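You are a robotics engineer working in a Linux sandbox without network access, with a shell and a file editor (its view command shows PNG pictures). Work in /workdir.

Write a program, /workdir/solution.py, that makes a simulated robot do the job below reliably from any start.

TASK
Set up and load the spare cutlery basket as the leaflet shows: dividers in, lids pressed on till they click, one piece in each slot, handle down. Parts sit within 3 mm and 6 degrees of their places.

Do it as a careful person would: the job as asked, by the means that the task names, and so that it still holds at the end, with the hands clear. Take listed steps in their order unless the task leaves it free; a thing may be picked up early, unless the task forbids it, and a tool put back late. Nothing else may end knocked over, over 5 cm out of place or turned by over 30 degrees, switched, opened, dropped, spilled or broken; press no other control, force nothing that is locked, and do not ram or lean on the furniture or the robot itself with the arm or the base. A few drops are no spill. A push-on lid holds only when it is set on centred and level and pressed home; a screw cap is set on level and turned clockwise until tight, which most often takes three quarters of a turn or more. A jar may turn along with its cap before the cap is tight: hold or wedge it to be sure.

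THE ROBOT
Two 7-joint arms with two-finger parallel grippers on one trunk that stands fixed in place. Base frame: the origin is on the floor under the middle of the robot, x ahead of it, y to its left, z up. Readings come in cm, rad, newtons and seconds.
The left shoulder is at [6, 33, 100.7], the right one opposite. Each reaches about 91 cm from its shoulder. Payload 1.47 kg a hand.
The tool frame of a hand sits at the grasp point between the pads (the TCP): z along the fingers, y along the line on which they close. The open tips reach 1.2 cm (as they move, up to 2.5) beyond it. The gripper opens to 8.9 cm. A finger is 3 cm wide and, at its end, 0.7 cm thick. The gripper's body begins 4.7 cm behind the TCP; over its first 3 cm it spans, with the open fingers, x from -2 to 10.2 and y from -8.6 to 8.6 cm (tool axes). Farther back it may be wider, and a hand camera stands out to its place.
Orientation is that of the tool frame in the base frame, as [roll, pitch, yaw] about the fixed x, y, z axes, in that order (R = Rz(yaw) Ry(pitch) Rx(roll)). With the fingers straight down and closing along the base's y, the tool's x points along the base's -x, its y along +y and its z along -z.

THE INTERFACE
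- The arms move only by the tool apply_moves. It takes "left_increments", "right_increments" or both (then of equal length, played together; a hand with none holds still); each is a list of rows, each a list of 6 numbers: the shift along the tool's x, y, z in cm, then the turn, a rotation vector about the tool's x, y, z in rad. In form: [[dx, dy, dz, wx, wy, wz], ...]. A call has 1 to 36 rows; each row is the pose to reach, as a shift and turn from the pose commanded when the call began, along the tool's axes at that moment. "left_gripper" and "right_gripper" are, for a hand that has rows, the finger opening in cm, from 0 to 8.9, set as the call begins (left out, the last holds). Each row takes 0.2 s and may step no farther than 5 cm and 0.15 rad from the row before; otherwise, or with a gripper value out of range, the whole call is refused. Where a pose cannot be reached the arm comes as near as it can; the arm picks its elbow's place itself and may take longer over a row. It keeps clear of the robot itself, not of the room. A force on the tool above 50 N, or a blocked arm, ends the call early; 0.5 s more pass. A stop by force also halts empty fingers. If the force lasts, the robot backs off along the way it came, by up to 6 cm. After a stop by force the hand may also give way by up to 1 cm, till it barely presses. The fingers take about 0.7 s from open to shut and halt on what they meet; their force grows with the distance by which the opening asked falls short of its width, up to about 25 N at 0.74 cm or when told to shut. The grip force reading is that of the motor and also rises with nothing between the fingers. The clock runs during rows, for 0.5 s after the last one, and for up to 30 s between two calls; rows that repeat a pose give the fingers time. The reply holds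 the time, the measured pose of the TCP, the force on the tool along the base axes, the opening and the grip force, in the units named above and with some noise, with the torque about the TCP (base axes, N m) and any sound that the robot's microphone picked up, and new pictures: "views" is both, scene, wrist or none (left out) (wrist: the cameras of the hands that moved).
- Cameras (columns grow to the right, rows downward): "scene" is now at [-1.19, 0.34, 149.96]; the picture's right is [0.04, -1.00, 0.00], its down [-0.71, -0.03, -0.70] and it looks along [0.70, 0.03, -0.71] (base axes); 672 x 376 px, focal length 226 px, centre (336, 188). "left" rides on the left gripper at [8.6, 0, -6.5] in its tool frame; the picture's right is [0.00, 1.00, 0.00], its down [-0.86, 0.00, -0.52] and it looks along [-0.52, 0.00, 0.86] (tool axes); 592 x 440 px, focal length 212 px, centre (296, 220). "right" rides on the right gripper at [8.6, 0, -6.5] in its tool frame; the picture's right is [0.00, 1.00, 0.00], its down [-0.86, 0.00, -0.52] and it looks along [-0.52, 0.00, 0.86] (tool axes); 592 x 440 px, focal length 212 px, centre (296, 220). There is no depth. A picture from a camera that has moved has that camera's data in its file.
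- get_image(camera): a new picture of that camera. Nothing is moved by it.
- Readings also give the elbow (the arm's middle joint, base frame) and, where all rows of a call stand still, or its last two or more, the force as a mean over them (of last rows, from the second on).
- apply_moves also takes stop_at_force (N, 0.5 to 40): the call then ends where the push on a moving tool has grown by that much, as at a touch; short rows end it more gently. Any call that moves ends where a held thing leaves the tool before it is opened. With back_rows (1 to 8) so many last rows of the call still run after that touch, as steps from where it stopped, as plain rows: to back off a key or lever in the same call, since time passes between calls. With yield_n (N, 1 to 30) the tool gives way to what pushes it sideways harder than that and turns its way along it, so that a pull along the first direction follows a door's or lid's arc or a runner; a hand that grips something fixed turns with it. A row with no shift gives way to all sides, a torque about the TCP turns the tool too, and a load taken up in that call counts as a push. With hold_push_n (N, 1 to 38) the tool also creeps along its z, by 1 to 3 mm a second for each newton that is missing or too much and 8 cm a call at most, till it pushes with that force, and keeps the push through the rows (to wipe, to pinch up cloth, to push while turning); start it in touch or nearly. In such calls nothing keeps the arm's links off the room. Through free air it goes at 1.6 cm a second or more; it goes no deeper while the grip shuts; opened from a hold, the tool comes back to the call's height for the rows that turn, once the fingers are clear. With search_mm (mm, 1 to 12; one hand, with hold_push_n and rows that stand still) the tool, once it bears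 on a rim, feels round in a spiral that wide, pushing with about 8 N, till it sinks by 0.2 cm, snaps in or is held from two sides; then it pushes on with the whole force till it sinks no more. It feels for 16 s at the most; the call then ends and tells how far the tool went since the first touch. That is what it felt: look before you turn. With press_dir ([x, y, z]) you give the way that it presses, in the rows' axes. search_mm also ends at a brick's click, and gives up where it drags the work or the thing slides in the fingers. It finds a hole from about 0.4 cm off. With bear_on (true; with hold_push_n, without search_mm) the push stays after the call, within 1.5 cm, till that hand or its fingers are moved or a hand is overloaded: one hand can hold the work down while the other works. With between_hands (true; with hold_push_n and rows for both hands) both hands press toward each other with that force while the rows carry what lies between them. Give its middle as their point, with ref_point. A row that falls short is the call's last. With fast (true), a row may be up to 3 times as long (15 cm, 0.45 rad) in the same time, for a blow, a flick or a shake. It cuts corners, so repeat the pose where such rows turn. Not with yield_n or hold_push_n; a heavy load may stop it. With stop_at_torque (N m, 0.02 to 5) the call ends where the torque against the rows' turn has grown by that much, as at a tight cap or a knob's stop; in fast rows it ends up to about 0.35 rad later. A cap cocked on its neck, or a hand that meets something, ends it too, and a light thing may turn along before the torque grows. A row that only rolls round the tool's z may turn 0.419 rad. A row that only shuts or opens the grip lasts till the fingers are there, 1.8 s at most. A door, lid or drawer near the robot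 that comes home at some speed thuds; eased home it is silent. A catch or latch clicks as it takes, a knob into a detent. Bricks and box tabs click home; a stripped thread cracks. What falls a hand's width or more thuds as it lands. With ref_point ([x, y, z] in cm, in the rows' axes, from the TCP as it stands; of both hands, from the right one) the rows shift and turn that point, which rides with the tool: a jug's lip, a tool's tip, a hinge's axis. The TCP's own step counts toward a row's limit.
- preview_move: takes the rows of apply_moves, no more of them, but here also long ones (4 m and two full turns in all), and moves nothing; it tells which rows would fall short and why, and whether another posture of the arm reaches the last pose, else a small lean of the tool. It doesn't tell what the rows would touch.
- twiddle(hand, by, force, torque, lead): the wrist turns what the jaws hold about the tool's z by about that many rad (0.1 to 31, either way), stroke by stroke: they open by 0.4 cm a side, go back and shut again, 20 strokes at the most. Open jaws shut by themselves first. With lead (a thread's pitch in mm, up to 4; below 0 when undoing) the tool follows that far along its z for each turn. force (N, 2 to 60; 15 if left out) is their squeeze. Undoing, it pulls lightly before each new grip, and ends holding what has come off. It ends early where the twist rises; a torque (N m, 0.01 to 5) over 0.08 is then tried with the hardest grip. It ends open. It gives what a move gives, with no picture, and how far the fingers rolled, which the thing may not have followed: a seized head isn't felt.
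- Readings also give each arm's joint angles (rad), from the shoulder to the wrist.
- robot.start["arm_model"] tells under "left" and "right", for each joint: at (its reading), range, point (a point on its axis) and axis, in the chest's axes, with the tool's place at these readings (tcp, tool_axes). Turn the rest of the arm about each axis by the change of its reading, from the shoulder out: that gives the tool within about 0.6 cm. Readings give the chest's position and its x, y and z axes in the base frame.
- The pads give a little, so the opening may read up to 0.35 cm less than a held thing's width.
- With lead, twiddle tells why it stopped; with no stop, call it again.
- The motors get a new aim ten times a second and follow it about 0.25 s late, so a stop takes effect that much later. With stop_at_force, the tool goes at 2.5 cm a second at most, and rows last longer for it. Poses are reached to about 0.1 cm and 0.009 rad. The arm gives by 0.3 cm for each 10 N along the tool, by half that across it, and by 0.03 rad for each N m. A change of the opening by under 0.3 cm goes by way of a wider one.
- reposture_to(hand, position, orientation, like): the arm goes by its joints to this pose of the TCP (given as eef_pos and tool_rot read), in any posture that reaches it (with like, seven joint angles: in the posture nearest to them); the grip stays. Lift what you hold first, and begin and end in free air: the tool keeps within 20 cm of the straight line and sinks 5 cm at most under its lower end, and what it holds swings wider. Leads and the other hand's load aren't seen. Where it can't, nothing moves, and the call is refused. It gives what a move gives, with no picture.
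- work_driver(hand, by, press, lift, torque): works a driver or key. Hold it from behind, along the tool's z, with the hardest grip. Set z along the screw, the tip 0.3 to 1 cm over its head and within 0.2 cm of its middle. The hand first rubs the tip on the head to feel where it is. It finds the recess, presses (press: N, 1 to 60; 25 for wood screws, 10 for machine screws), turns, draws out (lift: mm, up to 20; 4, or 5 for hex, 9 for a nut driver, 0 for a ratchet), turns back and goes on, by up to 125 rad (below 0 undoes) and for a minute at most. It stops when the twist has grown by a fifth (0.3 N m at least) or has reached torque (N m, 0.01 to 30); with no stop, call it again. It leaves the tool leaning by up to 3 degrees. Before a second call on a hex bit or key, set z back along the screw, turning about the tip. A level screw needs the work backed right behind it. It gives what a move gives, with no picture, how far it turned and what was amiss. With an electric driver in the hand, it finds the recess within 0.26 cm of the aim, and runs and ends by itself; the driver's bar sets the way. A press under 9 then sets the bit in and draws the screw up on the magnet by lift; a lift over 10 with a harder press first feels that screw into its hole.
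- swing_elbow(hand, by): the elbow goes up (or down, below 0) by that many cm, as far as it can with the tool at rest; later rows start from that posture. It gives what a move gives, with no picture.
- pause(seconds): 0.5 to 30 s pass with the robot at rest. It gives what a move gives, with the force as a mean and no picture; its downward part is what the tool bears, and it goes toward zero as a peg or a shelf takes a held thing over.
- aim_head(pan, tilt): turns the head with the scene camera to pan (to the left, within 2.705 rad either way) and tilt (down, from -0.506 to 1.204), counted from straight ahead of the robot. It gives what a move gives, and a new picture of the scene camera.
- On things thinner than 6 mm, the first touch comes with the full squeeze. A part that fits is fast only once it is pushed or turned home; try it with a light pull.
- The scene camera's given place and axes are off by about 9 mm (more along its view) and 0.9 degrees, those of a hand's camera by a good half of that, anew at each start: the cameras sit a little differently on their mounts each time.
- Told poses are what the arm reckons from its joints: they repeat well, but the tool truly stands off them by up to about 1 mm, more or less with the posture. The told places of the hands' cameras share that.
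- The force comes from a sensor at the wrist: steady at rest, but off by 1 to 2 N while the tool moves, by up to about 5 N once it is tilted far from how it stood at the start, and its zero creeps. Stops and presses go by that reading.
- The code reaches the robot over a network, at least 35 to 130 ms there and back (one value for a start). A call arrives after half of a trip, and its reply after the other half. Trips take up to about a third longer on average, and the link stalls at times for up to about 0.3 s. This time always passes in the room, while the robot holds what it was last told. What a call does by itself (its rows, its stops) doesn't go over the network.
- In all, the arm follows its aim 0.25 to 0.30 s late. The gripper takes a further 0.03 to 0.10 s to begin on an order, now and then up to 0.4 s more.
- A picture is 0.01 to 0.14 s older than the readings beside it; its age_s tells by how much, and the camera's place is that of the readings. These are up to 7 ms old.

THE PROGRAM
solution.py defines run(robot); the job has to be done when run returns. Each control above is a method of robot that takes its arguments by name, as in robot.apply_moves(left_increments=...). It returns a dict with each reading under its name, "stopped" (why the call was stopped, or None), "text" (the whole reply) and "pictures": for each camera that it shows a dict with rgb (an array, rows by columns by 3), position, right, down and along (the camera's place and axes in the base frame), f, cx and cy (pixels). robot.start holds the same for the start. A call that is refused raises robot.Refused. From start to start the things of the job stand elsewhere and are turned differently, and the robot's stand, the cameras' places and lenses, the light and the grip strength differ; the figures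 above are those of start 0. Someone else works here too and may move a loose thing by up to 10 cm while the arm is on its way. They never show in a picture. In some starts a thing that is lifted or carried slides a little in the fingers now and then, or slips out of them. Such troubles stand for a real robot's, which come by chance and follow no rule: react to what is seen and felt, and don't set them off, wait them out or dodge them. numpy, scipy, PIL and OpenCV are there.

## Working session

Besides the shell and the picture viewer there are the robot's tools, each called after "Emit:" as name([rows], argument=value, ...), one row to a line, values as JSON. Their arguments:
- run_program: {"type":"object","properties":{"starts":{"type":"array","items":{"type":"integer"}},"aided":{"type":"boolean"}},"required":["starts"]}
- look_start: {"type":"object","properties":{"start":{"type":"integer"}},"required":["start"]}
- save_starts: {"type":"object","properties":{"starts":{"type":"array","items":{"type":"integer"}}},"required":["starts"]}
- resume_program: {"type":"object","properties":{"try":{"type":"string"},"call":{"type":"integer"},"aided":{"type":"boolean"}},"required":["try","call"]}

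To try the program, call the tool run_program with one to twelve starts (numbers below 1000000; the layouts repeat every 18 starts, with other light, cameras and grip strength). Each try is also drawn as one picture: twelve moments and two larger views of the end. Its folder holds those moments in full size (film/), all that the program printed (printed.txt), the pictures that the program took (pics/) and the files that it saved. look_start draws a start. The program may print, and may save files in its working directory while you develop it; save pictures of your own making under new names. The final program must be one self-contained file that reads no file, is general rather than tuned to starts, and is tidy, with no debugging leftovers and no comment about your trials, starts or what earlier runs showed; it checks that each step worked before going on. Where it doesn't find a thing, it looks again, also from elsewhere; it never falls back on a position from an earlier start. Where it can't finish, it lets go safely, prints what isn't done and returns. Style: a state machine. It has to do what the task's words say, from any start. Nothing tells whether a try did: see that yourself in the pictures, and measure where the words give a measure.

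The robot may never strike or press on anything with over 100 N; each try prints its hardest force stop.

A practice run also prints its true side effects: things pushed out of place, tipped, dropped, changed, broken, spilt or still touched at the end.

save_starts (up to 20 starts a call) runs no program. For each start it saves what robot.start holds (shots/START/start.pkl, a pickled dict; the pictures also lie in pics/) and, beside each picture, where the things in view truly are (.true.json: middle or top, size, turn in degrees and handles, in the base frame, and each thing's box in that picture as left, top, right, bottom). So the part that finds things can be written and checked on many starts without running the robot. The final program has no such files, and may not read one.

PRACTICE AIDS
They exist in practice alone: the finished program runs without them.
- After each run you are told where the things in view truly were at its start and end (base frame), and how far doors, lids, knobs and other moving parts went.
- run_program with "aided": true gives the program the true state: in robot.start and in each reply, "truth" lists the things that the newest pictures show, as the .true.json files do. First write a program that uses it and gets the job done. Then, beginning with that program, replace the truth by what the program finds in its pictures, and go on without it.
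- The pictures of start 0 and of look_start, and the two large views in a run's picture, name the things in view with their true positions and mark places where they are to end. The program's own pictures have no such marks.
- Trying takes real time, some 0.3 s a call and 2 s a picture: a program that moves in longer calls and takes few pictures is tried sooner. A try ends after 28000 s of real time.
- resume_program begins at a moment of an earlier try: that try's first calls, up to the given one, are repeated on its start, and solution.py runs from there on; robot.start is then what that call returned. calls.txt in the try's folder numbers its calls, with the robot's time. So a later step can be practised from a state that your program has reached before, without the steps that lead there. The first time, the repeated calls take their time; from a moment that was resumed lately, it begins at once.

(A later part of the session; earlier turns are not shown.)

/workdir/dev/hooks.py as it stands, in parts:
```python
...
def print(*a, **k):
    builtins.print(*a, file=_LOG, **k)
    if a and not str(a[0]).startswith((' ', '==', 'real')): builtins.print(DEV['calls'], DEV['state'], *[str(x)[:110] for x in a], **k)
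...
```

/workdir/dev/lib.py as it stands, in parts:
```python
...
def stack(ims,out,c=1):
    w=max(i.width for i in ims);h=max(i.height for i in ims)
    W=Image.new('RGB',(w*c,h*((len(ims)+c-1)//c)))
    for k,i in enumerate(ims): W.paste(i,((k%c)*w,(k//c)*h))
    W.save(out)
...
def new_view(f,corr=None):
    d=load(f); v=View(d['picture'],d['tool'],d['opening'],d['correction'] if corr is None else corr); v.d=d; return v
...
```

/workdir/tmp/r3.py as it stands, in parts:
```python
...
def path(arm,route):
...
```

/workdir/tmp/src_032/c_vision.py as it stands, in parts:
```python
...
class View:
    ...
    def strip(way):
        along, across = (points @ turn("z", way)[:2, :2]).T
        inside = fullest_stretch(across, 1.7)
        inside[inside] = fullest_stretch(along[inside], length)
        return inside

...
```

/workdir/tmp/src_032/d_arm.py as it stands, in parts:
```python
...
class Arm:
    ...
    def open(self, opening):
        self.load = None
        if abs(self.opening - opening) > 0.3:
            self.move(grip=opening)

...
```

```bash
cd /workdir && cat > tmp/s1.py <<'EOF'
import glob,re,collections,numpy as np
num=r'-?\d+\.?\d*'
for d in sorted(glob.glob('runs/02[3-6]*')+glob.glob('runs/03[12]*')):
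    try: L=open(d+'/log.txt').read().split('\n')
    except: continue
    state=''
    for l in L:
        if l.startswith('=='): state=l[3:].split(' (')[0]
        if l.strip().startswith(('match moved','mesh share')):
            v=[float(x) for x in re.findall(num,l)]
            if 'mesh' in l: v=v[1:]
            if np.abs(v[:3]).max()>=0.59 or np.abs(v[3:6]).max()>=7: print(d[5:],state,l.strip()[:70])
EOF
python3 tmp/s1.py | grep -v hand_over | cut -c1-130; cat tmp/q2.py; python3 tmp/q2.py 032_start177 3 100 108 122 123 | tail -1; ls runs/032_start177/pics | sed -n 50,80p | tr '\n' ' '
```

```text
023_start84 insert_divider divider 3 mesh share 0.46 moved [-0.38  0.    1.97] [-0.    0.03  0.  ] mid [64.
023_start84 pick soup spoon 2 match moved [-0.6  0.   0.8] [-0. -0. -0.]
023_start86 pick cake fork 2 match moved [ 0.75 -0.   -0.6 ] [0. 0. 0.]
023_start88 pick dinner fork 2 match moved [-0.15 -0.    0.6 ] [0. 0. 0.]
023_start88 pick dinner fork 3 match moved [-0.75 -0.    0.6 ] [0. 0. 0.]
023_start88 pick dinner fork 3 match moved [-0.75 -0.    0.6 ] [0. 0. 0.]
023_start88 pick dinner fork 3 match moved [-0.45 -0.   -0.8 ] [-0. -0. -0.]
023_start88 pick dinner fork 3 match moved [-0.75  0.    0.6 ] [0. 0. 0.]
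023_start92 pick cake fork 2 match moved [ 0.6  0.  -0.4] [-0. -0.  0.]
023_start93 pick soup spoon 2 match moved [ 0.  -0.  -0.6] [-0.  0. -0.]
023_start94 pick coffee spoon 3 match moved [ 0.15 -0.    0.6 ] [-0. -0. -0.]
024_start100 pick dinner fork 3 match moved [-0.15  0.    1.  ] [-0.  0.  0.]
024_start101 pick dinner fork 3 match moved [-0.45  0.    0.8 ] [0. 0. 0.]
024_start101 pick soup spoon 3 match moved [-0.45 -0.    0.6 ] [ 0. -0.  0.]
024_start101 pick coffee spoon 1 match moved [ 0.6  0.  -0.4] [-0. -0. -0.]
024_start101 pick coffee spoon 2 match moved [ 0.6  0.  -0.6] [0. 0. 0.]
024_start101 pick coffee spoon 3 match moved [ 0.75  0.   -0.8 ] [ 0. -0. -0.]
024_start102 pick dinner fork 2 match moved [ 0.6  0.  -0.6] [0. 0. 0.]
024_start102 pick soup spoon 1 match moved [ 0.6 -0.  -0.2] [ 0. -0.  0.]
024_start105 pick cake fork 2 match moved [ 0.15 -0.   -0.8 ] [-0.  0.  0.]
024_start105 pick coffee spoon 1 match moved [ 0.15 -0.    0.6 ] [-0.  0.  0.]
024_start107 pick dinner fork 2 match moved [ 0.45  0.   -0.6 ] [-0. -0.  0.]
024_start107 pick soup spoon 1 match moved [ 0.6  0.  -0.2] [0. 0. 0.]
024_start96 pick soup spoon 3 match moved [-0.6  0.   0.8] [-0. -0. -0.]
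024_start96 insert_piece cake fork 3 match moved [0.75 0.   0.  ] [-0.  -9.   3.2]
024_start96 pick coffee spoon 3 match moved [ 0.6 -0.  -0.6] [ 0. -0.  0.]
024_start98 pick coffee spoon 1 match moved [ 0.6  0.  -0.4] [0. 0. 0.]
024_start98 pick coffee spoon 3 match moved [ 0.6  0.  -0.6] [ 0.  0. -0.]
025_start127 pick coffee spoon 3 match moved [ 0.6  0.  -0.6] [0. 0. 0.]
025_start129 pick dinner fork 3 match moved [-0.9 -0.  -0.4] [-0.  6. -0.]
025_start129 pick dinner fork 3 match moved [ 1.2  0.  -0. ] [ 0.  6. -0.]
025_start129 pick dinner fork 3 match moved [ 0.   0.  -0.6] [ 0. -0. -0.]
025_start129 pick dinner fork 3 match moved [-0.9 -0.  -0.4] [-0.  6.  0.]
025_start129 pick dinner fork 3 match moved [-0.9  0.  -0.4] [-0.  6. -0.]
025_start129 pick dinner fork 3 match moved [-1.2  0.   0.2] [0. 3. 0.]
025_start135 pick cake fork 2 match moved [ 0.75  0.   -0.8 ] [-0.  0. -0.]
025_start135 pick coffee spoon 2 match moved [0.15 0.   0.6 ] [ 0. -0. -0.]
025_start137 insert_divider divider 2 mesh share 0.47 moved [-0.05 -0.    0.67] [ 0.    0.89 -0.  ] mid [ 64
025_start137 insert_piece coffee spoon 1 match moved [1.2 0.  0. ] [ -0.  -10.    3.2]
025_start137 insert_piece coffee spoon 1 match moved [-0.3  0.   0. ] [-0.  -9.   3.2]
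025_start137 pick coffee spoon 1 match moved [ 1.35  0.   -1.  ] [ 0. -0. -0.]
026_start140 insert_piece cake fork 2 match moved [ 1.05 -0.    0.  ] [  0.  -14.    1.6]
026_start143 pick soup spoon 1 match moved [ 0.75  0.   -0.4 ] [-0.  0. -0.]
026_start143 pick coffee spoon 1 match moved [0.15 0.   0.6 ] [-0.  0. -0.]
026_start144 pick dinner fork 3 match moved [ 0.75  0.   -0.4 ] [ 0.  3. -0.]
026_start144 pick dinner fork 3 match moved [-0.75  0.   -0.2 ] [-0.  3. -0.]
026_start144 pick dinner fork 3 match moved [1.05 0.   0.  ] [-0.  3. -0.]
026_start144 pick dinner fork 3 match moved [1.2 0.  0. ] [-0.  6. -0.]
026_start145 pick cake fork 2 match moved [ 0.45  0.   -0.8 ] [-0.  0.  0.]
031_start159 pick cake fork 1 match moved [ 0.6  0.  -0.6] [ 0. -0.  0.]
031_start161 pick dinner fork 2 match moved [ 0.6  0.  -0.8] [ 0.  0. -0.]
031_start165 pick dinner fork 3 match moved [ 0.   0.  -0.8] [0. 0. 0.]
031_start166 insert_divider divider 1 mesh share 0.51 moved [ 0.59 -0.    0.12] [ 0.   -0.18  0.  ] mid [79.
031_start166 pick cake fork 1 match moved [ 0.6 -0.  -0.6] [-0. -0. -0.]
031_start167 insert_divider divider 3 mesh share 0.52 moved [-0.04 -0.    0.63] [ 0.   -0.07 -0.  ] mid [64.
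031_start167 pick dinner fork 3 match moved [ 0.6  0.  -0.8] [ 0.  0. -0.]
031_start167 pick dinner fork 3 match moved [-1.05 -0.   -0.2 ] [ 0.  5. -0.]
031_start167 pick dinner fork 3 match moved [-0.75 -0.   -0.4 ] [ 0.  4. -0.]
031_start167 pick cake fork 2 match moved [ 0.75 -0.   -0.8 ] [ 0.  0. -0.]
031_start167 pick cake fork 3 match moved [ 0.6  0.  -0.6] [0. 0. 0.]
031_start169 pick dinner fork 3 match moved [-0.3 -0.   1. ] [0. 0. 0.]
031_start169 pick soup spoon 2 match moved [0.  0.  0.6] [-0.  0. -0.]
032_start172 pick coffee spoon 1 match moved [0.  0.  0.6] [-0.  0. -0.]
032_start173 pick soup spoon 3 match moved [-0.15 -0.    0.6 ] [-0.  0.  0.]
032_start173 insert_piece coffee spoon 1 match moved [-1.2  0.   0. ] [-0.   4.   3.2]
032_start173 insert_piece coffee spoon 1 match moved [ 1.2  0.  -0. ] [ 0.  -2.  -2.4]
032_start175 survey divider 3 mesh share 0.64 moved [-0.01 -1.22  0.3 ] [171.12   4.09   1.63] mid [
032_start177 insert_divider divider 3 mesh share 0.45 moved [-1.3 -0.   2.4] [ 0.   -0.51 -0.  ] mid [ 79.12
032_start178 pick dinner fork 3 match moved [-0.15  0.    0.6 ] [0. 0. 0.]
032_start181 insert_piece dinner fork 3 match moved [-0.6  0.   0. ] [ 0. 11.  0.]
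032_start182 pick cake fork 2 match moved [ 0.6  0.  -0.6] [ 0.  0. -0.]
import sys; sys.path.insert(0,'dev')
from lib import *
d=sys.argv[1]; ims=[]
for n in sys.argv[3:]:
    f=glob.glob(f'runs/{d}/pics/{n}_*.png')[0]
    im=Image.open(f).convert('RGB').resize((444,330)); ImageDraw.Draw(im).text((4,4),f.split('/')[-1],fill=(255,255,0)); ims.append(im)
stack(ims,'tmp/a.png',int(sys.argv[2]))
123_right.png 127_left.json 127_left.png 128_right.json 128_right.png 133_left.json 133_left.png 134_right.json 134_right.png 141_right.json 141_right.png 154_right.json 154_right.png 162_left.json 162_left.png 172_right.json 172_right.png 183_left.json 183_left.png 187_right.json 187_right.png 189_right.json 189_right.png 193_left.json 193_left.png 202_left.json 202_left.png 207_left.json 207_left.png 213_left.json 213_left.png 
```

```bash
cd /workdir && cat > tmp/s2.py <<'EOF'
import sys,re
for d,lab,true in (('181','dinner fork 1',-6),('181','dinner fork 2',0),('173','dinner fork 1',-4),('175','dinner fork 2',-4),('177','dinner fork 1',-3),('173','cake fork 2',3),('174','cake fork 1',3),('172','soup spoon 1',2),('172','soup spoon 3',-2),('177','coffee spoon 2',-2)):
    L=open(f'runs/032_start{d}/log.txt').read().split('\n'); state=''; out=[]
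    for l in L:
        if l.startswith('=='): state=l[3:].split(' (')[0]
        if state=='insert_piece '+lab:
            if 'twist' in l: out.append(l.strip())
            m=re.match(r'  (\d+) t(\d+) (\w) app (\d*) ?\[([^]]*)\].* w ([\d.]+)(.*)',l)
            if m and 'stopped' in l: out.append('stop@'+m.group(1))
    print(d,lab,true,out)
EOF
python3 tmp/s2.py; grep -n "def likely_twist" -B32 -A14 src/c_vision.py; sed -n 1,200p dev/hooks.py | grep -n "RESUME\|STOP\|DROP\|def run" 
```

```text
181 dinner fork 1 -6 ['twist -6.7', 'twist -3.4', 'stop@210']
181 dinner fork 2 0 ['twist -2.2', 'twist -1.6', 'stop@248']
173 dinner fork 1 -4 ['twist -3.9', 'twist -2.6', 'stop@250']
175 dinner fork 2 -4 ['twist -0.6', 'twist -5.9', 'stop@321']
177 dinner fork 1 -3 ['twist -6.9', 'twist -1.5', 'stop@306']
173 cake fork 2 3 ['twist 1.9', 'twist 4.2', 'stop@504']
174 cake fork 1 3 ['twist 1.3', 'twist -0.1', 'stop@422']
172 soup spoon 1 2 ['twist -0.2', 'twist -1.9', 'stop@326']
172 soup spoon 3 -2 ['twist -4.7', 'twist -5.0', 'stop@394']
177 coffee spoon 2 -2 ['twist -1.8', 'twist -3.2', 'stop@711']
219-    lowest = placed(tilted, [(0, 0, 0), (piece.length, 0, 0)])[:, 2].min()
220-    return view.lifted(tilted, middle[:3, 3], MAT_Z + piece.half_thickness - lowest)
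221-
222-
223-def resting_pose(view, pose, piece, props):
224-    """A piece's pose from close above: level, unless it fits plainly better as leaning on one of these boxes."""
225-    def contrast(one):
226-        eye = placed(inverse(one), view.camera[:3, 3])
227-        return sum(np.mean(view.tint_at(piece.tint, placed(one, marks.points - 0.17 * marks.out))
228-                           - view.tint_at(piece.tint, placed(one, marks.points + 0.17 * marks.out)))
229-                   for marks in (piece.edges(eye), piece.rivets(eye)))
230-
231-    middle, level, leaning = shift(piece.handle / 2), lying_pose(view, pose, piece), []
232-    for way, pitch in product((pose, pose @ shift(piece.handle) @ turn("z", 180)), (-56, -44, -32, 28, 38, 48, 58)):
233-        guess = propped(view, way, piece, pitch)
234-        if clearance(placed(guess, skin(piece.boxes)), props) < 0.8:
235-            guess = match_piece([view], guess, piece, middle, (1.2, 0.4, 6, 0), head=False)
236-            leaning.append(refine([view], guess, piece, (0.1, 0.3, 0.05, 0.01, 1, 1), reach=4.0, pivot=middle).pose)
237-    return max([level] + leaning, key=lambda one: contrast(one) * (1.25 if one is level else 1))
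238-
239-
240-def twist_of(view, pose, piece):
241-    """By how many degrees a piece is turned about its length, from the slant of its handle's end."""
242-    xs, ys = np.arange(-0.45, 0.6, 0.02), np.linspace(-0.45, 0.45, 11)
243-    face = np.stack(np.meshgrid(xs, ys, [piece.half_thickness], indexing="ij"), -1)[:, :, 0]
244-    colour = sample(view.tint(piece.tint), view.project(placed(pose, face)))
245-    off, on = colour[:5].mean(0), colour[-8:].mean(0)
246-    lengths = 0.02 * np.clip(1.6 * (colour - off) / np.maximum(on - off, 1) - 0.3, 0, 1).sum(0)
247-    eye = placed(inverse(pose), view.camera[:3, 3])
248-    return np.degrees(np.polyfit(ys, lengths, 1)[0] * eye[2] / eye[0])
249-
250-
251:def likely_twist(readings):
252-    """The twist to go by: a small one is hard to tell, so little of it is believed."""
253-    mean = np.mean(readings or [0.0])
254-    return np.clip(mean ** 3 / (mean ** 2 + 20), -12, 12)
255-
256-
257-def shows_back(view, pose, piece):
258-    """Whether a hanging spoon shows its back: that mirrors the brown table near the neck, the hollow near the tip."""
259-    def brownness(way):
260-        xs = piece.head_at + way * (piece.length - piece.head_at) * np.linspace(0.3, 0.75, 8)
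261-        points = list(product(xs, piece.head.width * np.linspace(-0.22, 0.22, 9), [0]))
262-        red, _, blue = np.maximum(sample(view.rgb, view.project(placed(pose, points))[None])[0].T, 0)
263-        return np.percentile(np.log((red + 8) / (blue + 8)), 85)
264-
265-    return piece.bulge > 0 and brownness(-1) > brownness(1) + 0.08
120:    rng = np.random.default_rng(DEV['seed']); label, where = DROP(rng)
128:    print('     DROP', np.array(off), np.array(rot))
137:        if STOP and STOP(self, name): return State.DONE
147:        if DROP and name in ('pick', 'hand_over'): _drop(self, name, out)
154:def run(robot):
```

```bash
cd /workdir && tail -62 dev/hooks.py; python3 dev/tl.py 032_start181 198 226 v | cut -c1-170; cat > tmp/s3.py <<'EOF'
import glob,re,numpy as np
num=r'-?\d+\.?\d*'
for d in sorted(glob.glob('runs/02[3-6]*')+glob.glob('runs/03[12]*')):
    try: L=open(d+'/log.txt').read().split('\n')
    except: continue
    state=''; last=None; row=[]
    for l in L:
        if l.startswith('=='): state=l[3:].split(' (')[0]
        if state.startswith('insert_divider'):
            if 'fit tint' in l or 'fit Assembly' in l or 'fit basket' in l: last=l
            if l.strip().startswith('fit divider'):
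                v=[float(x) for x in re.findall(num,l)]; row.append((v[0],v[2],v[3],v[6]))
    if row: print(d[5:],row)
EOF
python3 tmp/s3.py | tail -30
```

```text
    r = _drag(*a); print('     drag', r[0].side, _show(r[1]), r[2][:3, 3]); return r
_spots = stray_spots
def stray_spots(*a):
    s = _spots(*a); print('     spots', *s); return s
def _drop(job, name, out):
    """A made-up slip, to practise the recovery."""
    rng = np.random.default_rng(DEV['seed']); label, where = DROP(rng)
    arm = job.arm
    if DEV.get('dropped') or job.step.label != label or name != where or not arm.load: return
    DEV['dropped'] = True
    mode = rng.random()
    if mode < 0.45: off = (rng.uniform(-1, 1), rng.choice((-1, 1)) * rng.uniform(0.5, 1.5), rng.uniform(-2, 1)); rot = (rng.uniform(-4, 4), 0, rng.uniform(-3, 3))
    else: off = (rng.uniform(-2, 5), rng.uniform(-9, 9), rng.uniform(3, 7)); rot = (rng.uniform(-15, 15), rng.uniform(-10, 10), rng.uniform(-30, 30))
    p = arm.pose; goal = pose_of(p[:3, 3] + off, Rotation.from_euler('xyz', rot, degrees=True).as_matrix() @ p[:3, :3])
    print('     DROP', np.array(off), np.array(rot))
    if off[2] > 2: arm.move((raised(p, off[2]), 3))
    arm.move((goal, 3)); arm.open(arm.opening + 2.5)
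    raise Trouble('made-up slip')
def _wrap(name):
    method = getattr(Job, name)
    def wrapped(self):
        DEV['state'] = name; _save(self, name)
        print(f"== {name} {self.todo[0].label if self.todo else ''} (call {DEV['calls']}, cpu {time.process_time():.0f}, real {time.time() - DEV['t0']:.0f})")
        if STOP and STOP(self, name): return State.DONE
        try: out = method(self)
        except Trouble: raise
        except Exception: builtins.print(traceback.format_exc()[-500:]); raise
        if name in ('search', 'survey'):
            for t in DEV.get('all', {}).values():
                if name == 'search' and self.troubles and self.step.kind.name in t['name']: print('     TT', t['name'], t['centre'], t['yaw'], t['tilt'], t['foot_top_z'])
            DEV['all'] = {}
            for p in self.bench.loose:
                if name == 'search' or p.kind is self.step.kind: print('     loose', p.kind.name, _show(p.pose), middle_of(p))
        if DROP and name in ('pick', 'hand_over'): _drop(self, name, out)
        if name == 'choose' and out is State.PICK:
            print('     plan', self.plan.arm.side, _show(self.plan.part.pose), 'cost %.2f' % self.plan.cost, self.plan[3:6])
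        return out
    setattr(Job, name, wrapped)
for _s in State:
    if _s is not State.DONE: _wrap(_s.name.lower())
def run(robot):
    DEV['t0'] = time.time(); DEV['seed'] = int(np.asarray(robot.start['pictures']['scene']['rgb'], np.int64).sum()) if 'arm_model' in robot.start else 0
    state = State.FIND_BASKET
    if 'arm_model' not in robot.start:
        for f in sorted(glob.glob('/workdir/runs/*/state_*.pkl'), reverse=True):
            d = pickle.load(open(f, 'rb'))
            if abs(d['time'] - robot.start['time']) < 0.25 and np.allclose(d['pose'], robot.start['left_eef_pos'], atol=0.06) and d['state'] != 'recover': break
        else: raise SystemExit('no state')
        print('resuming', f)
        robot.start['arm_model'] = d['model']; DEV['calls'] = d['calls']
        job = Job(robot)
        for k, v in d['bench'].items(): setattr(job.bench, k, _unpack(v, job))
        for k, v in d['job'].items(): setattr(job, k, _unpack(v, job))
        for a, s in zip(job.arms, d['arms']):
            for k, v in s.items(): setattr(a, k, _unpack(v, job))
        state = State[d['state'].upper()]; DEV['dropped'] = True
        for a in job.arms: a.linkage.wall_y = placed(job.bench.home, WALL.pose[:3, 3] + WALL.half)[1]
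    else:
        job = Job(robot)
    DEV['job'] = job
    job.run(state)
    print('real', time.time() - DEV['t0'], 'cpu', time.process_time())
  198 t444 r app 8 [52.84, -22.19, 82.67] F [0.1, -0.1, 0.4] w 3.68
  199 t445 r app 1 [52.84, -22.2, 82.67] F [0.1, 0.0, 0.5] w 2.43
  200 t447 l app 1 [53.02, -6.58, 83.61] F [0.1, 0.2, -0.2] w 2.82
  201 t449 l app 4 [52.99, -6.35, 90.58] F [0.2, 0.0, 0.1] w 2.82
== insert_piece dinner fork 1 (call 201
  202 t451 l rep  [34.9, 44.27, 105.28] F [0.4, 0.2, -0.2] w 2.82
  203 t453 r app 3 [52.9, -22.22, 87.67] F [-0.2, 0.0, 0.4] w 2.43
  204 t455 r rep  [53.21, -13.6, 93.46] F [-0.2, 0.0, 0.2] w 2.4
  205 t456 r rep  [53.52, -5.07, 99.13] F [0.1, -0.4, -0.3] w 2.4
  206 t458 r rep  [53.77, 3.5, 104.95] F [0.1, -0.2, 0.4] w 2.4
 match moved [0.15 0. 0. ] [ 0. -4. 0.]
 fit dinner fork share 0.98 at [57.05 4.99 96.87] [ 152.58 -68.8 -151.74]
 twist -6.7
 shows back False
  208 t461 r app 9 [67.9, 3.72, 103.21] F [-0.2, 0.0, 0.2] w 2.4
 match moved [-0.3 0. 0. ] [0. 0. 0.]
 fit dinner fork share 0.94 at [70.6 5.29 94.6 ] [ 145.18 -72.54 -144.06]
 twist -3.4
 fit lid share 0.90 at [69.44 6.7 82.7 ] [-0. -0. 0.06]
  210 t465 r app 21 [68.0, 3.78, 101.6] F [-0.2, -0.1, 1.2] w 2.4 stopped in row 14 (right hand): the force on the tool changed by
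  211 t470 r app 14 [72.08, 6.72, 100.93] F [0.0, -1.7, 0.1] w 2.4
  212 t474 r app 15 [72.1, 6.77, 94.39] F [-0.2, -2.6, 0.5] w 2.4
  213 t476 r app 1 [72.06, 6.71, 94.28] F [-0.1, -0.3, 0.2] w 3.49
  214 t477 r app 5 [69.08, 6.41, 101.43] F [0.3, -0.5, 0.8] w 3.49
 plan left [58.49 36.7 76.19 0.01 0. -0.14] cost 3.72 (0, np.int64(1), np.False_)
== pick dinner fork 2 (call 215
  216 t482 r rep  [34.88, -44.31, 105.26] F [0.0, -0.3, 0.1] w 3.49
  217 t485 l rep  [61.61, 36.66, 86.97] F [0.6, 0.6, 0.0] w 2.82
 fit dinner fork share 0.71 at [59.24 36.76 76.15] [ 0.07 0.12 179.73]
 fit dinner fork share 0.52 at [59.26 32.11 75.78] [ 0.4 -0.32 -179.81]
 fit dinner fork share 0.71 at [68.34 36.72 76.17] [-0.07 -0.11 -0.27]
 match moved [0. 0. 0.2] [-0. -0. 0.]
 fit dinner fork share 0.67 at [68.35 36.71 76.31] [ 0. -0. -0.3]
  219 t486 l app 3 [61.65, 36.82, 81.16] F [0.5, 0.0, -0.1] w 2.82
  220 t489 l app 9 [61.64, 36.79, 78.18] F [0.4, 0.2, 0.2] w 2.82
  221 t490 l app 1 [61.64, 36.79, 78.19] F [0.4, 0.3, 0.6] w 1.41
  222 t492 l app 5 [61.64, 36.7, 84.12] F [0.6, 0.3, -0.2] w 1.41
== hand_over dinner fork 2 (call 222
  223 t498 l app 4 [55.6, 36.7, 87.11] F [0.5, 0.3, -0.3] w 1.41
  224 t501 l rep  [50.03, 36.67, 88.58] F [0.1, 0.3, -0.4] w 1.41
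  225 t502 l app 5 [52.98, 36.73, 83.64] F [-0.1, 0.3, -0.7] w 1.41
  226 t504 l rep  [53.02, 22.31, 83.67] F [0.3, 0.5, -0.4] w 1.41
026_start144 [(0.93, 0.04, 0.06, -0.34), (0.93, -0.03, -0.01, -0.07), (0.9, -0.01, 0.03, -0.17)]
026_start145 [(0.93, -0.0, -0.03, 0.28), (0.91, 0.04, -0.09, 0.34), (0.94, -0.02, -0.11, 0.09)]
026_start146 [(0.96, 0.06, -0.05, 0.0), (0.88, 0.02, -0.1, 0.15), (0.75, 0.14, -0.09, 1.89)]
026_start147 [(0.98, 0.02, 0.15, 0.03), (1.0, -0.01, 0.13, 0.26), (1.0, 0.04, -0.08, 0.2)]
026_start148 [(0.81, 0.03, -0.05, 0.05), (0.86, 0.03, -0.15, 0.12), (0.88, 0.02, -0.1, 0.06)]
026_start149 [(0.89, 0.07, -0.08, 0.36), (0.88, 0.03, -0.06, 0.0), (0.62, 0.1, -0.11, 2.23)]
031_start154 [(0.89, 0.1, -0.02, -0.05), (0.95, 0.02, -0.1, -0.07), (0.91, 0.01, -0.07, 0.2)]
031_start159 [(0.89, 0.03, -0.01, -0.0), (0.97, -0.03, 0.06, 0.24), (0.86, 0.01, -0.09, 0.03)]
031_start161 [(0.83, 0.09, -0.09, -0.05), (0.83, 0.02, -0.04, -0.06), (0.95, -0.08, 0.02, -0.14)]
031_start162 [(0.94, 0.06, -0.22, 0.22), (0.8, 0.04, -0.15, 0.05), (0.81, 0.03, -0.14, -0.01)]
031_start163 [(0.7, 0.0, -0.02, -0.01), (0.95, 0.06, -0.04, 0.14), (0.95, 0.01, -0.06, -0.1)]
031_start164 [(0.95, 0.04, -0.07, 0.1), (1.0, 0.01, -0.08, 0.18), (1.0, -0.04, -0.07, 0.15)]
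031_start165 [(0.61, 0.23, -0.14, 2.83), (0.92, -0.04, -0.05, -0.08), (0.98, 0.01, -0.08, -0.1)]
031_start166 [(0.86, 0.03, -0.08, -0.26), (0.97, 0.0, -0.02, -0.13), (0.83, 0.04, -0.18, 0.01)]
031_start167 [(0.97, 0.0, 0.05, 0.08), (0.75, 0.01, -0.04, 0.23), (0.98, 0.03, -0.03, 0.05)]
031_start168 [(0.98, 0.04, -0.02, -0.25), (0.97, 0.05, -0.02, 0.0), (0.97, 0.04, -0.06, 0.21)]
031_start169 [(0.97, 0.07, 0.09, 0.02), (0.97, -0.07, 0.11, 0.06), (0.95, 0.04, -0.09, -0.23)]
031_start170 [(0.95, 0.05, -0.05, 0.42), (0.97, 0.0, -0.08, -0.07), (0.97, -0.03, -0.06, -0.22)]
032_start171 [(0.93, -0.01, -0.03, 0.26), (0.57, 0.13, -0.06, 1.31), (0.72, 0.17, -0.0, 2.88)]
032_start172 [(0.96, 0.1, -0.02, 0.23), (0.95, 0.05, -0.05, 0.32), (0.81, 0.01, -0.07, -0.09)]
032_start173 [(0.98, 0.09, -0.05, 0.13), (0.75, 0.08, -0.02, 2.41), (0.98, -0.03, -0.03, 0.09)]
032_start174 [(0.85, 0.03, -0.01, -0.03), (0.81, 0.07, -0.06, 0.22), (0.78, 0.03, -0.03, -0.11)]
032_start175 [(0.93, -0.01, 0.01, 0.27), (0.72, 0.22, 0.06, 2.75), (0.85, 0.18, -0.01, 2.31)]
032_start176 [(0.95, 0.07, -0.14, 0.14), (1.0, 0.01, -0.12, 0.12), (0.93, 0.04, -0.04, 0.15)]
032_start177 [(0.95, 0.01, -0.05, -0.15), (0.89, 0.01, 0.01, -0.19), (0.85, 0.41, -0.29, 4.12)]
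032_start178 [(0.83, 0.01, -0.1, -0.15), (0.83, -0.01, -0.11, 0.07), (0.95, 0.01, -0.06, -0.12)]
032_start179 [(0.98, 0.01, 0.06, 0.27), (0.91, -0.01, -0.22, -0.23), (0.84, 0.02, -0.16, -0.17)]
032_start180 [(0.95, 0.06, -0.0, 0.48), (0.97, 0.04, 0.0, 0.29), (0.95, 0.01, -0.03, 0.05)]
032_start181 [(0.81, 0.05, -0.11, -0.51), (0.97, 0.03, -0.07, -0.2), (0.84, 0.01, -0.09, -0.01)]
032_start182 [(0.86, 0.08, -0.1, 0.08), (0.95, -0.04, -0.1, -0.38), (1.0, 0.03, -0.03, -0.05)]
```

```bash
cd /workdir && ls runs/032_start177/ | grep "^v" | sed -n 1,45p | tr '\n' ' '; grep -n "def new_view" -A14 dev/lib.py; grep -n "^def refine" -A62 src/c_vision.py; grep -n "^def pattern_map\|^def score\|pattern" src/c_vision.py
```

```text
v0004_find_basket_r.pkl v0006_calibrate_r.pkl v0009_calibrate_r.pkl v0011_calibrate_r.pkl v0013_calibrate_r.pkl v0019_calibrate_l.pkl v0021_calibrate_l.pkl v0023_calibrate_l.pkl v0025_search_l.pkl v0028_search_r.pkl v0030_search_r.pkl v0033_pick_r.pkl v0045_insert_divider_l.pkl v0046_insert_divider_r.pkl v0052_insert_divider_r.pkl v0059_pick_r.pkl v0071_insert_divider_l.pkl v0072_insert_divider_r.pkl v0078_insert_divider_r.pkl v0085_pick_r.pkl v0097_insert_divider_l.pkl v0098_insert_divider_r.pkl v0102_insert_divider_l.pkl v0103_insert_divider_r.pkl v0107_insert_divider_l.pkl v0108_insert_divider_r.pkl v0114_insert_divider_r.pkl v0126_find_basket_r.pkl v0133_pick_l.pkl v0142_find_basket_r.pkl v0152_search_l.pkl v0155_search_r.pkl v0157_search_r.pkl v0161_pick_l.pkl v0169_set_lid_l.pkl v0174_press_lid_l.pkl v0179_press_lid_l.pkl v0184_pick_r.pkl v0192_set_lid_r.pkl v0197_press_lid_r.pkl v0202_press_lid_r.pkl v0206_pick_r.pkl v0213_set_lid_r.pkl v0218_press_lid_r.pkl v0223_press_lid_r.pkl 15:def new_view(f,corr=None):
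16-    d=load(f); v=View(d['picture'],d['tool'],d['opening'],d['correction'] if corr is None else corr); v.d=d; return v
17-def show(p): return np.round(np.r_[p[:3,3],Rotation.from_matrix(p[:3,:3]).as_euler('xyz',degrees=True)],2)
18-def draw(view,items,scale=1,crop=None,label='',screens=()):
19-    im=Image.fromarray(view.rgb.astype(np.uint8)).resize((592*scale,440*scale),Image.BICUBIC); dr=ImageDraw.Draw(im)
20-    for pose,shape in items:
21-        e=shape.edges(placed(inverse(pose),view.camera[:3,3])); uv=(view.project(placed(pose,e.points))+.5)*scale
22-        for u,v in uv: dr.rectangle([u-.5,v-.5,u+.5,v+.5],fill=(255,0,255))
23-        P,px,n,_=match_edges(view,view.camera,pose,shape,screens,1.3)
24-        for u,v in (px+.5)*scale: dr.rectangle([u-.5,v-.5,u+.5,v+.5],fill=(0,255,0))
25-    if crop: im=im.crop(tuple(int(c*scale) for c in crop))
26-    ImageDraw.Draw(im).text((3,3),label,fill=(255,255,0)); return im
27-def linkages(i=6):
28-    s=load(f'/workdir/shots/{i}/start.pkl'); ch=pose_of(s['chest position'],np.transpose(s['chest axes']))
29-    return {h:Linkage(s['arm_model'][h],ch) for h in ('left','right')}
165:def refine(views, pose, kind, spread, screens=(), reach=8.0, pivot=np.eye(4)):
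166-    """Fit a part's pose to some pictures; spread is in cm and degrees, along the pivot's axes in the part."""
167-    def arrange(view, numbers):
168-        return view.camera, pose @ pivot @ nudge(numbers) @ inverse(pivot)
169-
170-    numbers, shares = fit_edges(views, arrange, kind, in_radians(spread), screens, reach)
171-    return Fit(arrange(views[0], numbers)[1], np.mean(shares))
172-
173-
174-def surest(fits):
175-    return max(fits, key=lambda fit: fit.share, default=Fit(None, 0.0))
176-
177-
178-def match_piece(views, pose, piece, pivot, spans, screens=(), head=True):
179-    """Try all slides and turns of a piece; gives the pose that best fits the colours.
180-
181-    spans are the most that it may have gone along its length and out of its face, and tilted and veered
182-    round the pivot.
183-    """
184-    ticks = [size * np.arange(-round(span / size), round(span / size) + 1)
185-             for span, size in zip(spans, (0.15, 0.2, 1, 0.8))]
186-    steps = np.stack(np.meshgrid(*ticks), -1).reshape(-1, 4)
187-    moves = np.c_[steps[:, :2], np.radians(steps[:, 2:])] @ np.eye(6)[[0, 2, 4, 5]]
188-    poses = pose @ pivot @ nudges(moves) @ inverse(pivot)
189-    scores = -np.linalg.norm(steps * (1.0, 2.0, 0.15, 0.3), axis=1)
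190-    for view in views:
191-        eye = placed(inverse(pose), view.camera[:3, 3])
192-        marks = [(piece.tint, piece.edges(eye)), (piece.tint, piece.rivets(eye)), ("grey", piece.head.rim)]
193-        for tint, edges in marks if head else marks[:2]:
194-            usable = view.shows(placed(pose, edges.points), screens)
195-            if usable.any():
196-                image, points, out = view.tint(tint), edges.points[usable], 0.17 * edges.out[usable]
197-                inner, outer = (sample(image, view.project(placed_by_each(poses, side)))
198-                                for side in (points - out, points + out))
199-                scores += np.clip((inner - outer) / max(np.percentile(inner - outer, 99), 10), -0.3, 1).sum(1)
200-    return poses[scores.argmax()]
201-
202-
203-def lying_pose(view, pose, piece):
204-    """A piece's pose from close above; its size tells whether it lies on its rails, the mat or the table."""
205-    pose, middle = levelled(pose, pose[2, 3]), shift(piece.handle / 2)
206-    eye = placed(inverse(pose), view.camera[:3, 3])
207-    pose = match_piece([view], pose, piece, middle @ turn("x", -np.degrees(eye[1] / eye[2])), (1.4, 2.4, 0, 0))
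208-    return refine([view], pose, piece, (0.1, 0.3, 0.05, 0.01, 0.01, 1), reach=4.0, pivot=middle).pose
209-
210-
211-def propped(view, pose, piece, pitch):
212-    """The pose, head up by pitch degrees and one end on the mat, in which a handle shows on the same line."""
213-    middle = shift(piece.handle / 2)
214-    normal = np.cross(pose[:3, 0], view.camera[:3, 3] - (pose @ middle)[:3, 3])
215-    centred = levelled(pose @ middle, (pose @ middle)[2, 3])
216-    _, aside, up = normal @ centred[:3, :3]
217-    veer = np.degrees(np.arcsin(np.clip(-np.tan(np.radians(pitch)) * up / aside, -1, 1)))
218-    tilted = centred @ turn("z", veer) @ turn("y", -pitch) @ inverse(middle)
219-    lowest = placed(tilted, [(0, 0, 0), (piece.length, 0, 0)])[:, 2].min()
220-    return view.lifted(tilted, middle[:3, 3], MAT_Z + piece.half_thickness - lowest)
221-
222-
223-def resting_pose(view, pose, piece, props):
224-    """A piece's pose from close above: level, unless it fits plainly better as leaning on one of these boxes."""
225-    def contrast(one):
226-        eye = placed(inverse(one), view.camera[:3, 3])
227-        return sum(np.mean(view.tint_at(piece.tint, placed(one, marks.points - 0.17 * marks.out))
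291:    """Where a grey part's pattern lies in a stretch of the table, as (likeness, pose), best first."""
307:        signs = kind.pattern(cos * along + sin * across, cos * across - sin * along)
```

```bash
cd /workdir && export OMP_NUM_THREADS=1 && cat > tmp/d1.py <<'EOF'
import sys; sys.path.insert(0,'dev')
from lib import *
def lastviews(d):
    fs=sorted(glob.glob(d+'/v*insert_divider*.pkl')); st=[int(os.path.basename(f)[6:10]) for f in sorted(glob.glob(d+'/state_*'))]
    return [f for f in fs if int(os.path.basename(f)[1:5]) in st]
if __name__=='__main__':
    ims=[]
    for d,i in (('177',2),('175',1),('171',2),('177',1)):
        f=lastviews('runs/032_start'+d)[i]; v=new_view(f)
        im=Image.fromarray(v.rgb.astype(np.uint8)).crop((196,100,396,330)).resize((500,575),Image.BICUBIC); ImageDraw.Draw(im).text((3,3),f[5:],fill=(255,255,0)); ims.append(im)
    stack(ims,'tmp/a.png',4)
EOF
python3 tmp/d1.py; sed -n 95,164p src/c_vision.py
```

```text
def match_edges(view, camera, pose, kind, screens, reach):
    """Look for a part's edges in a picture: widely by its colour, or closely by sharp contrast.

    Gives the points found (part's frame), their pixels and normals, and how many were looked for.
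    """
    edges = kind.edges(placed(inverse(pose), camera[:3, 3]))

    def seen(points):
        return view.project(placed(pose, points), camera)

    pixels = seen(edges.points)
    normals = unit(seen(edges.points + 0.01 * edges.along) - pixels)[:, ::-1] * (1, -1)
    normals *= np.sign(((seen(edges.points + 0.01 * edges.out) - pixels) * normals).sum(1))[:, None]
    beside = placed(pose, edges.points + 0.08 * edges.out + (0, 0, 0.03))
    own = boxes_at(pose, kind.boxes) if kind.tint == "grey" else []
    usable = view.shows(beside, list(screens) + own, camera)
    wall = ((seen(edges.points - edges.wall[:, None] * (0, 0, 1)) - pixels) * normals).sum(1)
    if reach < 2:
        usable &= (wall < 0.4) | (wall > 2.5)
    points, pixels, normals = edges.points[usable], pixels[usable], normals[usable]
    if len(points) < 12:
        return points[:0], pixels[:0], normals[:0], len(edges.points)
    if reach < 2:
        offsets, drops = drops_across(view.sharp, pixels, normals, reach)
        strength, least = np.linalg.norm(drops, axis=2), 4.0
    else:
        tint = view.tint(kind.tint)
        pixels = pixels + normals * lock_on(tint, pixels, normals, reach)[:, None]
        offsets, strength = drops_across(tint, pixels, normals, 2.0)
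        least = 2.5
    peak = strength[:, 1:-1].argmax(1) + 1
    before, top, after = (strength[np.arange(len(peak)), peak + step] for step in (-1, 0, 1))
    found = (top >= before) & (top >= after) & (top > least)
    offset = offsets[peak] + 0.125 * (before - after) / np.minimum(before - 2 * top + after, -1e-6)
    return points[found], (pixels + normals * offset[:, None])[found], normals[found], len(points)


def fit_edges(views, arrange, kind, spread, screens, reach, start=0.0):
    """Find the numbers for which a part's edges lie on those in the pictures.

    arrange(view, numbers) gives the camera's and the part's pose; spread is how far each number may
    lie from zero.  Gives the numbers and, for each view, the share of the edge points that agree.
    """
    scaled = start / spread
    for radius in (reach, 3.0, 1.6, 1.3):
        matches = [match_edges(view, *arrange(view, scaled * spread), kind, screens, radius) for view in views]
        weight = 0.13 * np.sqrt(sum(len(match[0]) for match in matches) / len(views) + 1)

        def misses(values):
            gaps = []
            for view, (points, pixels, normals, _) in zip(views, matches):
                camera, pose = arrange(view, values * spread)
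                gaps.append(((view.project(placed(pose, points), camera) - pixels) * normals).sum(1))
            return gaps

        def softened(values):
            gaps = np.concatenate(misses(values))
            return np.r_[gaps / (1 + (gaps / 0.4) ** 2) ** 0.25, weight * values]

        scaled = least_squares(softened, scaled, max_nfev=25).x
    shares = [(np.abs(gaps) < 0.9).sum() / match[3] for gaps, match in zip(misses(scaled), matches)]
    return scaled * spread, shares


def in_radians(spread):
    return np.r_[spread[:3], np.radians(spread[3:])]
```

View /workdir/tmp/a.png

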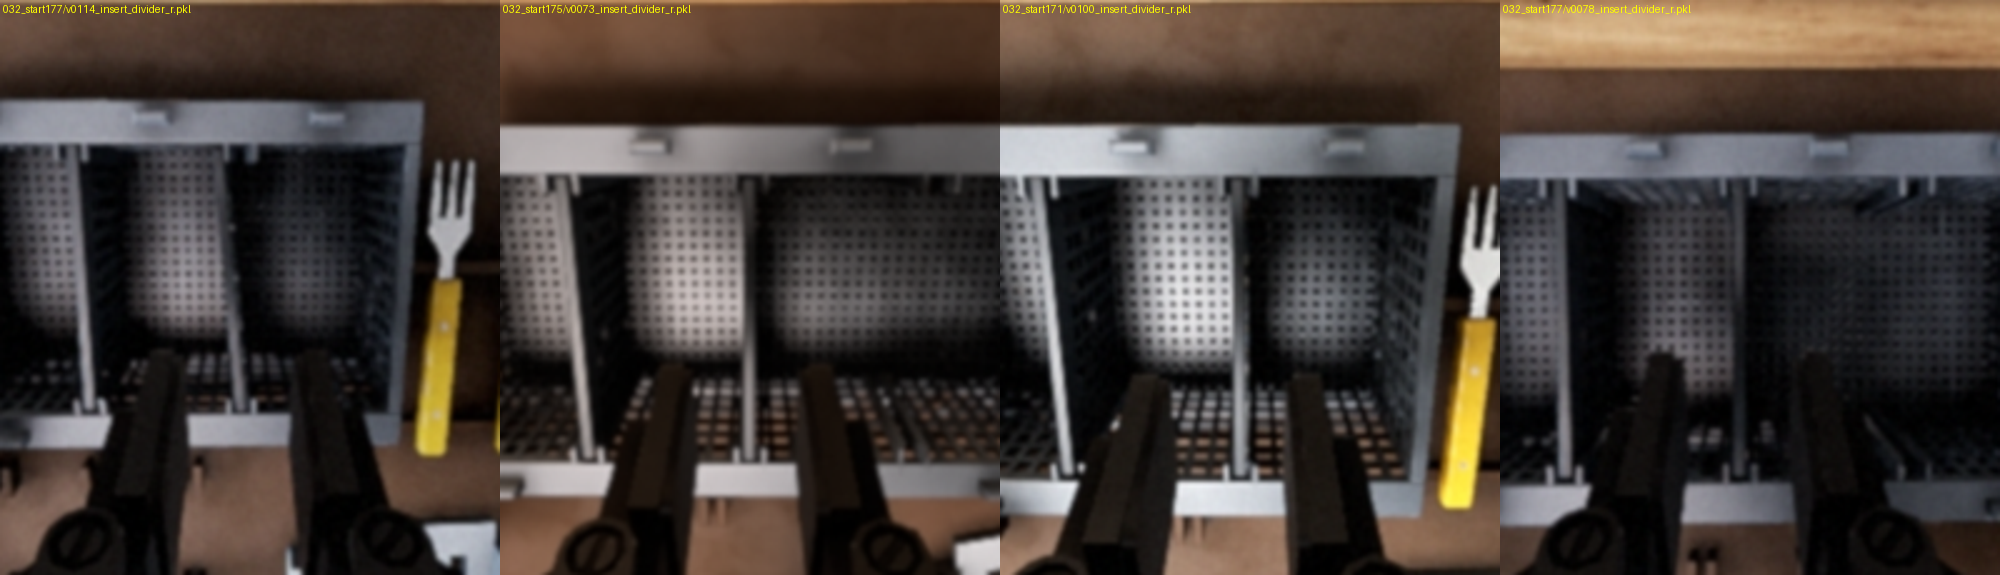

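```bash
cd /workdir && export OMP_NUM_THREADS=1 && sed -n 1,22p tmp/g1.py; sed -n 1,93p src/c_vision.py; sed -n 266,290p src/c_vision.py
```

```text
import sys; sys.path.insert(0,'dev')
from lib import *
K={k.name:k for k in (BASKET,DIVIDER,LID,*PIECES)}
def un(o):
    t=o[0]
    if t=='P': return Part(K[o[1]],o[2])
    if t=='B': return Box(o[1],o[2])
    if t=='L': return [un(x) for x in o[1]]
    if t=='S': return next(s for s in STEPS if s.label==o[1])
    return o[1]
class L: pass
def setup(f):
    d=load(f); b=Bench()
    for k,v in d['bench'].items(): setattr(b,k,un(v))
    link=L(); link.readings=dict(d['readings'],arm_model=d['model'])
    arms=[Arm(link,'left'),Arm(link,'right')]
    for a in arms: a.linkage.wall_y=placed(b.home, WALL.pose[:3, 3] + WALL.half)[1]
    return d,b,arms,un(d['job']['todo'])[0]
if __name__=='__main__':
  for f in sorted(glob.glob(sys.argv[1])):
    d,b,arms,step=setup(f)
    t=time.time(); p=plan_step(b,arms,step,[]); t=time.time()-t
# ---------------------------------------------------------------- seeing

# Weights of red, green and blue that bring a colour out against the brown mat and the wood.
TINTS = {"grey": (-0.5, 0, 1), "blue": (-0.5, 0, 0.5), "red": (0.45, -1, 0.55), "yellow": (-0.45, 1, -0.55),
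         "green": (-0.45, 1, -0.55), "orange": (0.5, 0, -0.5)}
# The middle and half width of a colour's hues (degrees), and its least saturation.
HUES = {"blue": (224, 26, 0.30), "red": (-3, 15, 0.28), "yellow": (52, 16, 0.55), "green": (122, 44, 0.20)}

# The least likeness at which a divider's holes count as seen.
PLAIN_MESH = 0.36

# A part's pose, and the share of its edges in view that the picture bears out.
Fit = namedtuple("Fit", "pose share")


class View:
    """A picture of a hand camera, with the camera's and the tool's pose."""

    def __init__(self, picture, tool, opening, correction):
        axes = np.array([picture["right"], picture["down"], picture["along"]], float).T
        self.told = pose_of(picture["position"], Rotation.from_matrix(axes).as_matrix())
        self.camera, self.tool = self.told @ correction, tool
        self.focal, self.centre = picture["f"], np.array([picture["cx"], picture["cy"]]) - 0.5
        rgb = np.asarray(picture["rgb"], np.float32)
        self.rgb = cv2.GaussianBlur(rgb, (0, 0), 0.7)
        self.sharp = cv2.cvtColor(self.rgb, cv2.COLOR_RGB2YCrCb)
        self.hand = boxes_at(tool, [one for one in hand_boxes(opening) if one.pose[0, 3] < 2], 0.15)

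    def project(self, points, camera=None):
        local = placed(inverse(self.camera if camera is None else camera), points)
        return local[..., :2] / np.maximum(local[..., 2:], 0.01) * self.focal + self.centre

    def on_level(self, pixels, z):
        """Where the rays through some pixels meet the level z."""
        rays = np.c_[(pixels - self.centre) / self.focal, np.ones(len(pixels))] @ self.camera[:3, :3].T
        return self.camera[:3, 3] + rays * (z - self.camera[2, 3]) / np.minimum(rays[:, 2:], -1e-3)

    def lifted(self, pose, point, height):
        """A pose moved along the line of sight to one of its points, till it lies that much higher."""
        sight = placed(pose, point) - self.camera[:3, 3]
        return shift(*sight * height / sight[2]) @ pose

    def shows(self, points, boxes=(), camera=None):
        """Which points are in the picture, with neither the hand nor these boxes before them."""
        camera = self.camera if camera is None else camera
        pixels = self.project(points, camera)
        inside = (pixels > 3).all(1) & (pixels < np.array(self.rgb.shape[1::-1]) - 4).all(1)
        return inside & ~hidden(camera[:3, 3], points, self.hand + list(boxes))

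    def tint(self, name):
        return self.rgb @ np.array(TINTS[name], np.float32)

    def tint_at(self, name, points):
        return sample(self.tint(name), self.project(points)[None])[0]

    def coloured(self, name):
        """The pixels that have a handle's colour."""
        middle, width, least = HUES[name]
        red, green, blue = cv2.split(self.rgb)
        hue = np.degrees(np.arctan2(3 ** 0.5 * (green - blue), 2 * red - green - blue))
        saturation = np.ptp(self.rgb, axis=2) / (self.rgb.max(2) + 10)
        amount = self.tint(name) * ((np.abs((hue - middle + 180) % 360 - 180) < width) & (saturation > least))
        return amount > np.maximum(0.35 * cv2.dilate(amount, np.ones((9, 9))), 11)


def sample(image, pixels):
    pixels = pixels.astype(np.float32)
    return cv2.remap(image, pixels[..., 0], pixels[..., 1], cv2.INTER_CUBIC, borderMode=cv2.BORDER_REPLICATE)


def drops_across(image, pixels, normals, reach):
    """Offsets along each normal, in quarter pixels, and by how much the image falls there."""
    offsets = np.arange(-reach - 0.5, reach + 0.51, 0.25)
    line = pixels[:, None] + offsets[:, None] * normals[:, None]
    sideways = (normals[:, ::-1] * (0.7, -0.7))[:, None]
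    profile = (sample(image, line - sideways) + sample(image, line) + sample(image, line + sideways)) / 3
    return offsets[2:-2], profile[:, :-4] - profile[:, 4:]


def lock_on(image, pixels, normals, reach):
    """Offsets along the normals for the shift, turn and scale that best lay the edges on the image."""
    offsets, drops = drops_across(image, pixels, normals, 2 * reach)
    drops = np.clip(cv2.GaussianBlur(drops, (0, 0), sigmaX=3, sigmaY=0.01), -4, 12)
    arms = pixels - pixels.mean(0)
    arms /= np.sqrt((arms ** 2).sum(1).mean())
    effects = np.c_[normals, (arms[:, ::-1] * (1, -1) * normals).sum(1), (arms * normals).sum(1)]
    best, size = np.zeros(4), reach
    for count in (2 * int(reach / 1.5) + 1, 7):
        wide, narrow = np.linspace(-size, size, count), np.linspace(-size, size, 7) * (0.4 if size > 2 else 1)
        tries = best + np.stack(np.meshgrid(wide, wide, narrow, narrow), -1).reshape(-1, 4)
        columns = np.clip(np.rint((tries @ effects.T - offsets[0]) * 4).astype(int), 0, len(offsets) - 1)
        scores = drops[np.arange(len(pixels)), columns].mean(1) - 0.02 * np.linalg.norm(tries, axis=1)
        best, size = tries[scores.argmax()], 1.5


def calibrate(views, basket):
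    """How a camera truly sits on its mount, and the basket's pose, from several views of the rim.

    In each posture the hand may also stand a little off its readings.  The camera's place along its
    view is the least sure, so the fit begins from several.  The slanting third view is the easiest to
    mistake, so it is also taken up last, and then searched only narrowly.
    """
    def arrange(view, numbers):
        astray = shift(*numbers[12:].reshape(-1, 3)[views.index(view)])
        return astray @ view.told @ nudge(numbers), basket @ nudge(numbers[6:])

    spread = np.r_[in_radians((0.7, 0.7, 1.2, 1, 1, 1)), in_radians((0.7, 0.7, 0.02, 0.01, 0.01, 1)),
                   np.full(3 * len(views), 0.07)]
    results = []
    for along, (order, last) in product((0.0, -1.5, -3.0, 1.5), ((views, 10.0), (views[:2] + views[:1:-1], 3.0))):
        numbers, shares = along * np.eye(len(spread))[2], [0.0]
        for count, reach in zip(range(1, len(views) + 1), (18.0, 10.0, 10.0, last)):
            numbers, shares = fit_edges(order[:count], arrange, BASKET, spread, (), reach, numbers)
        results.append((nudge(numbers), Fit(basket @ nudge(numbers[6:]), min(shares))))
    return max(results, key=lambda result: result[1].share)


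def scan(view, kind, centre, size, headings):
```

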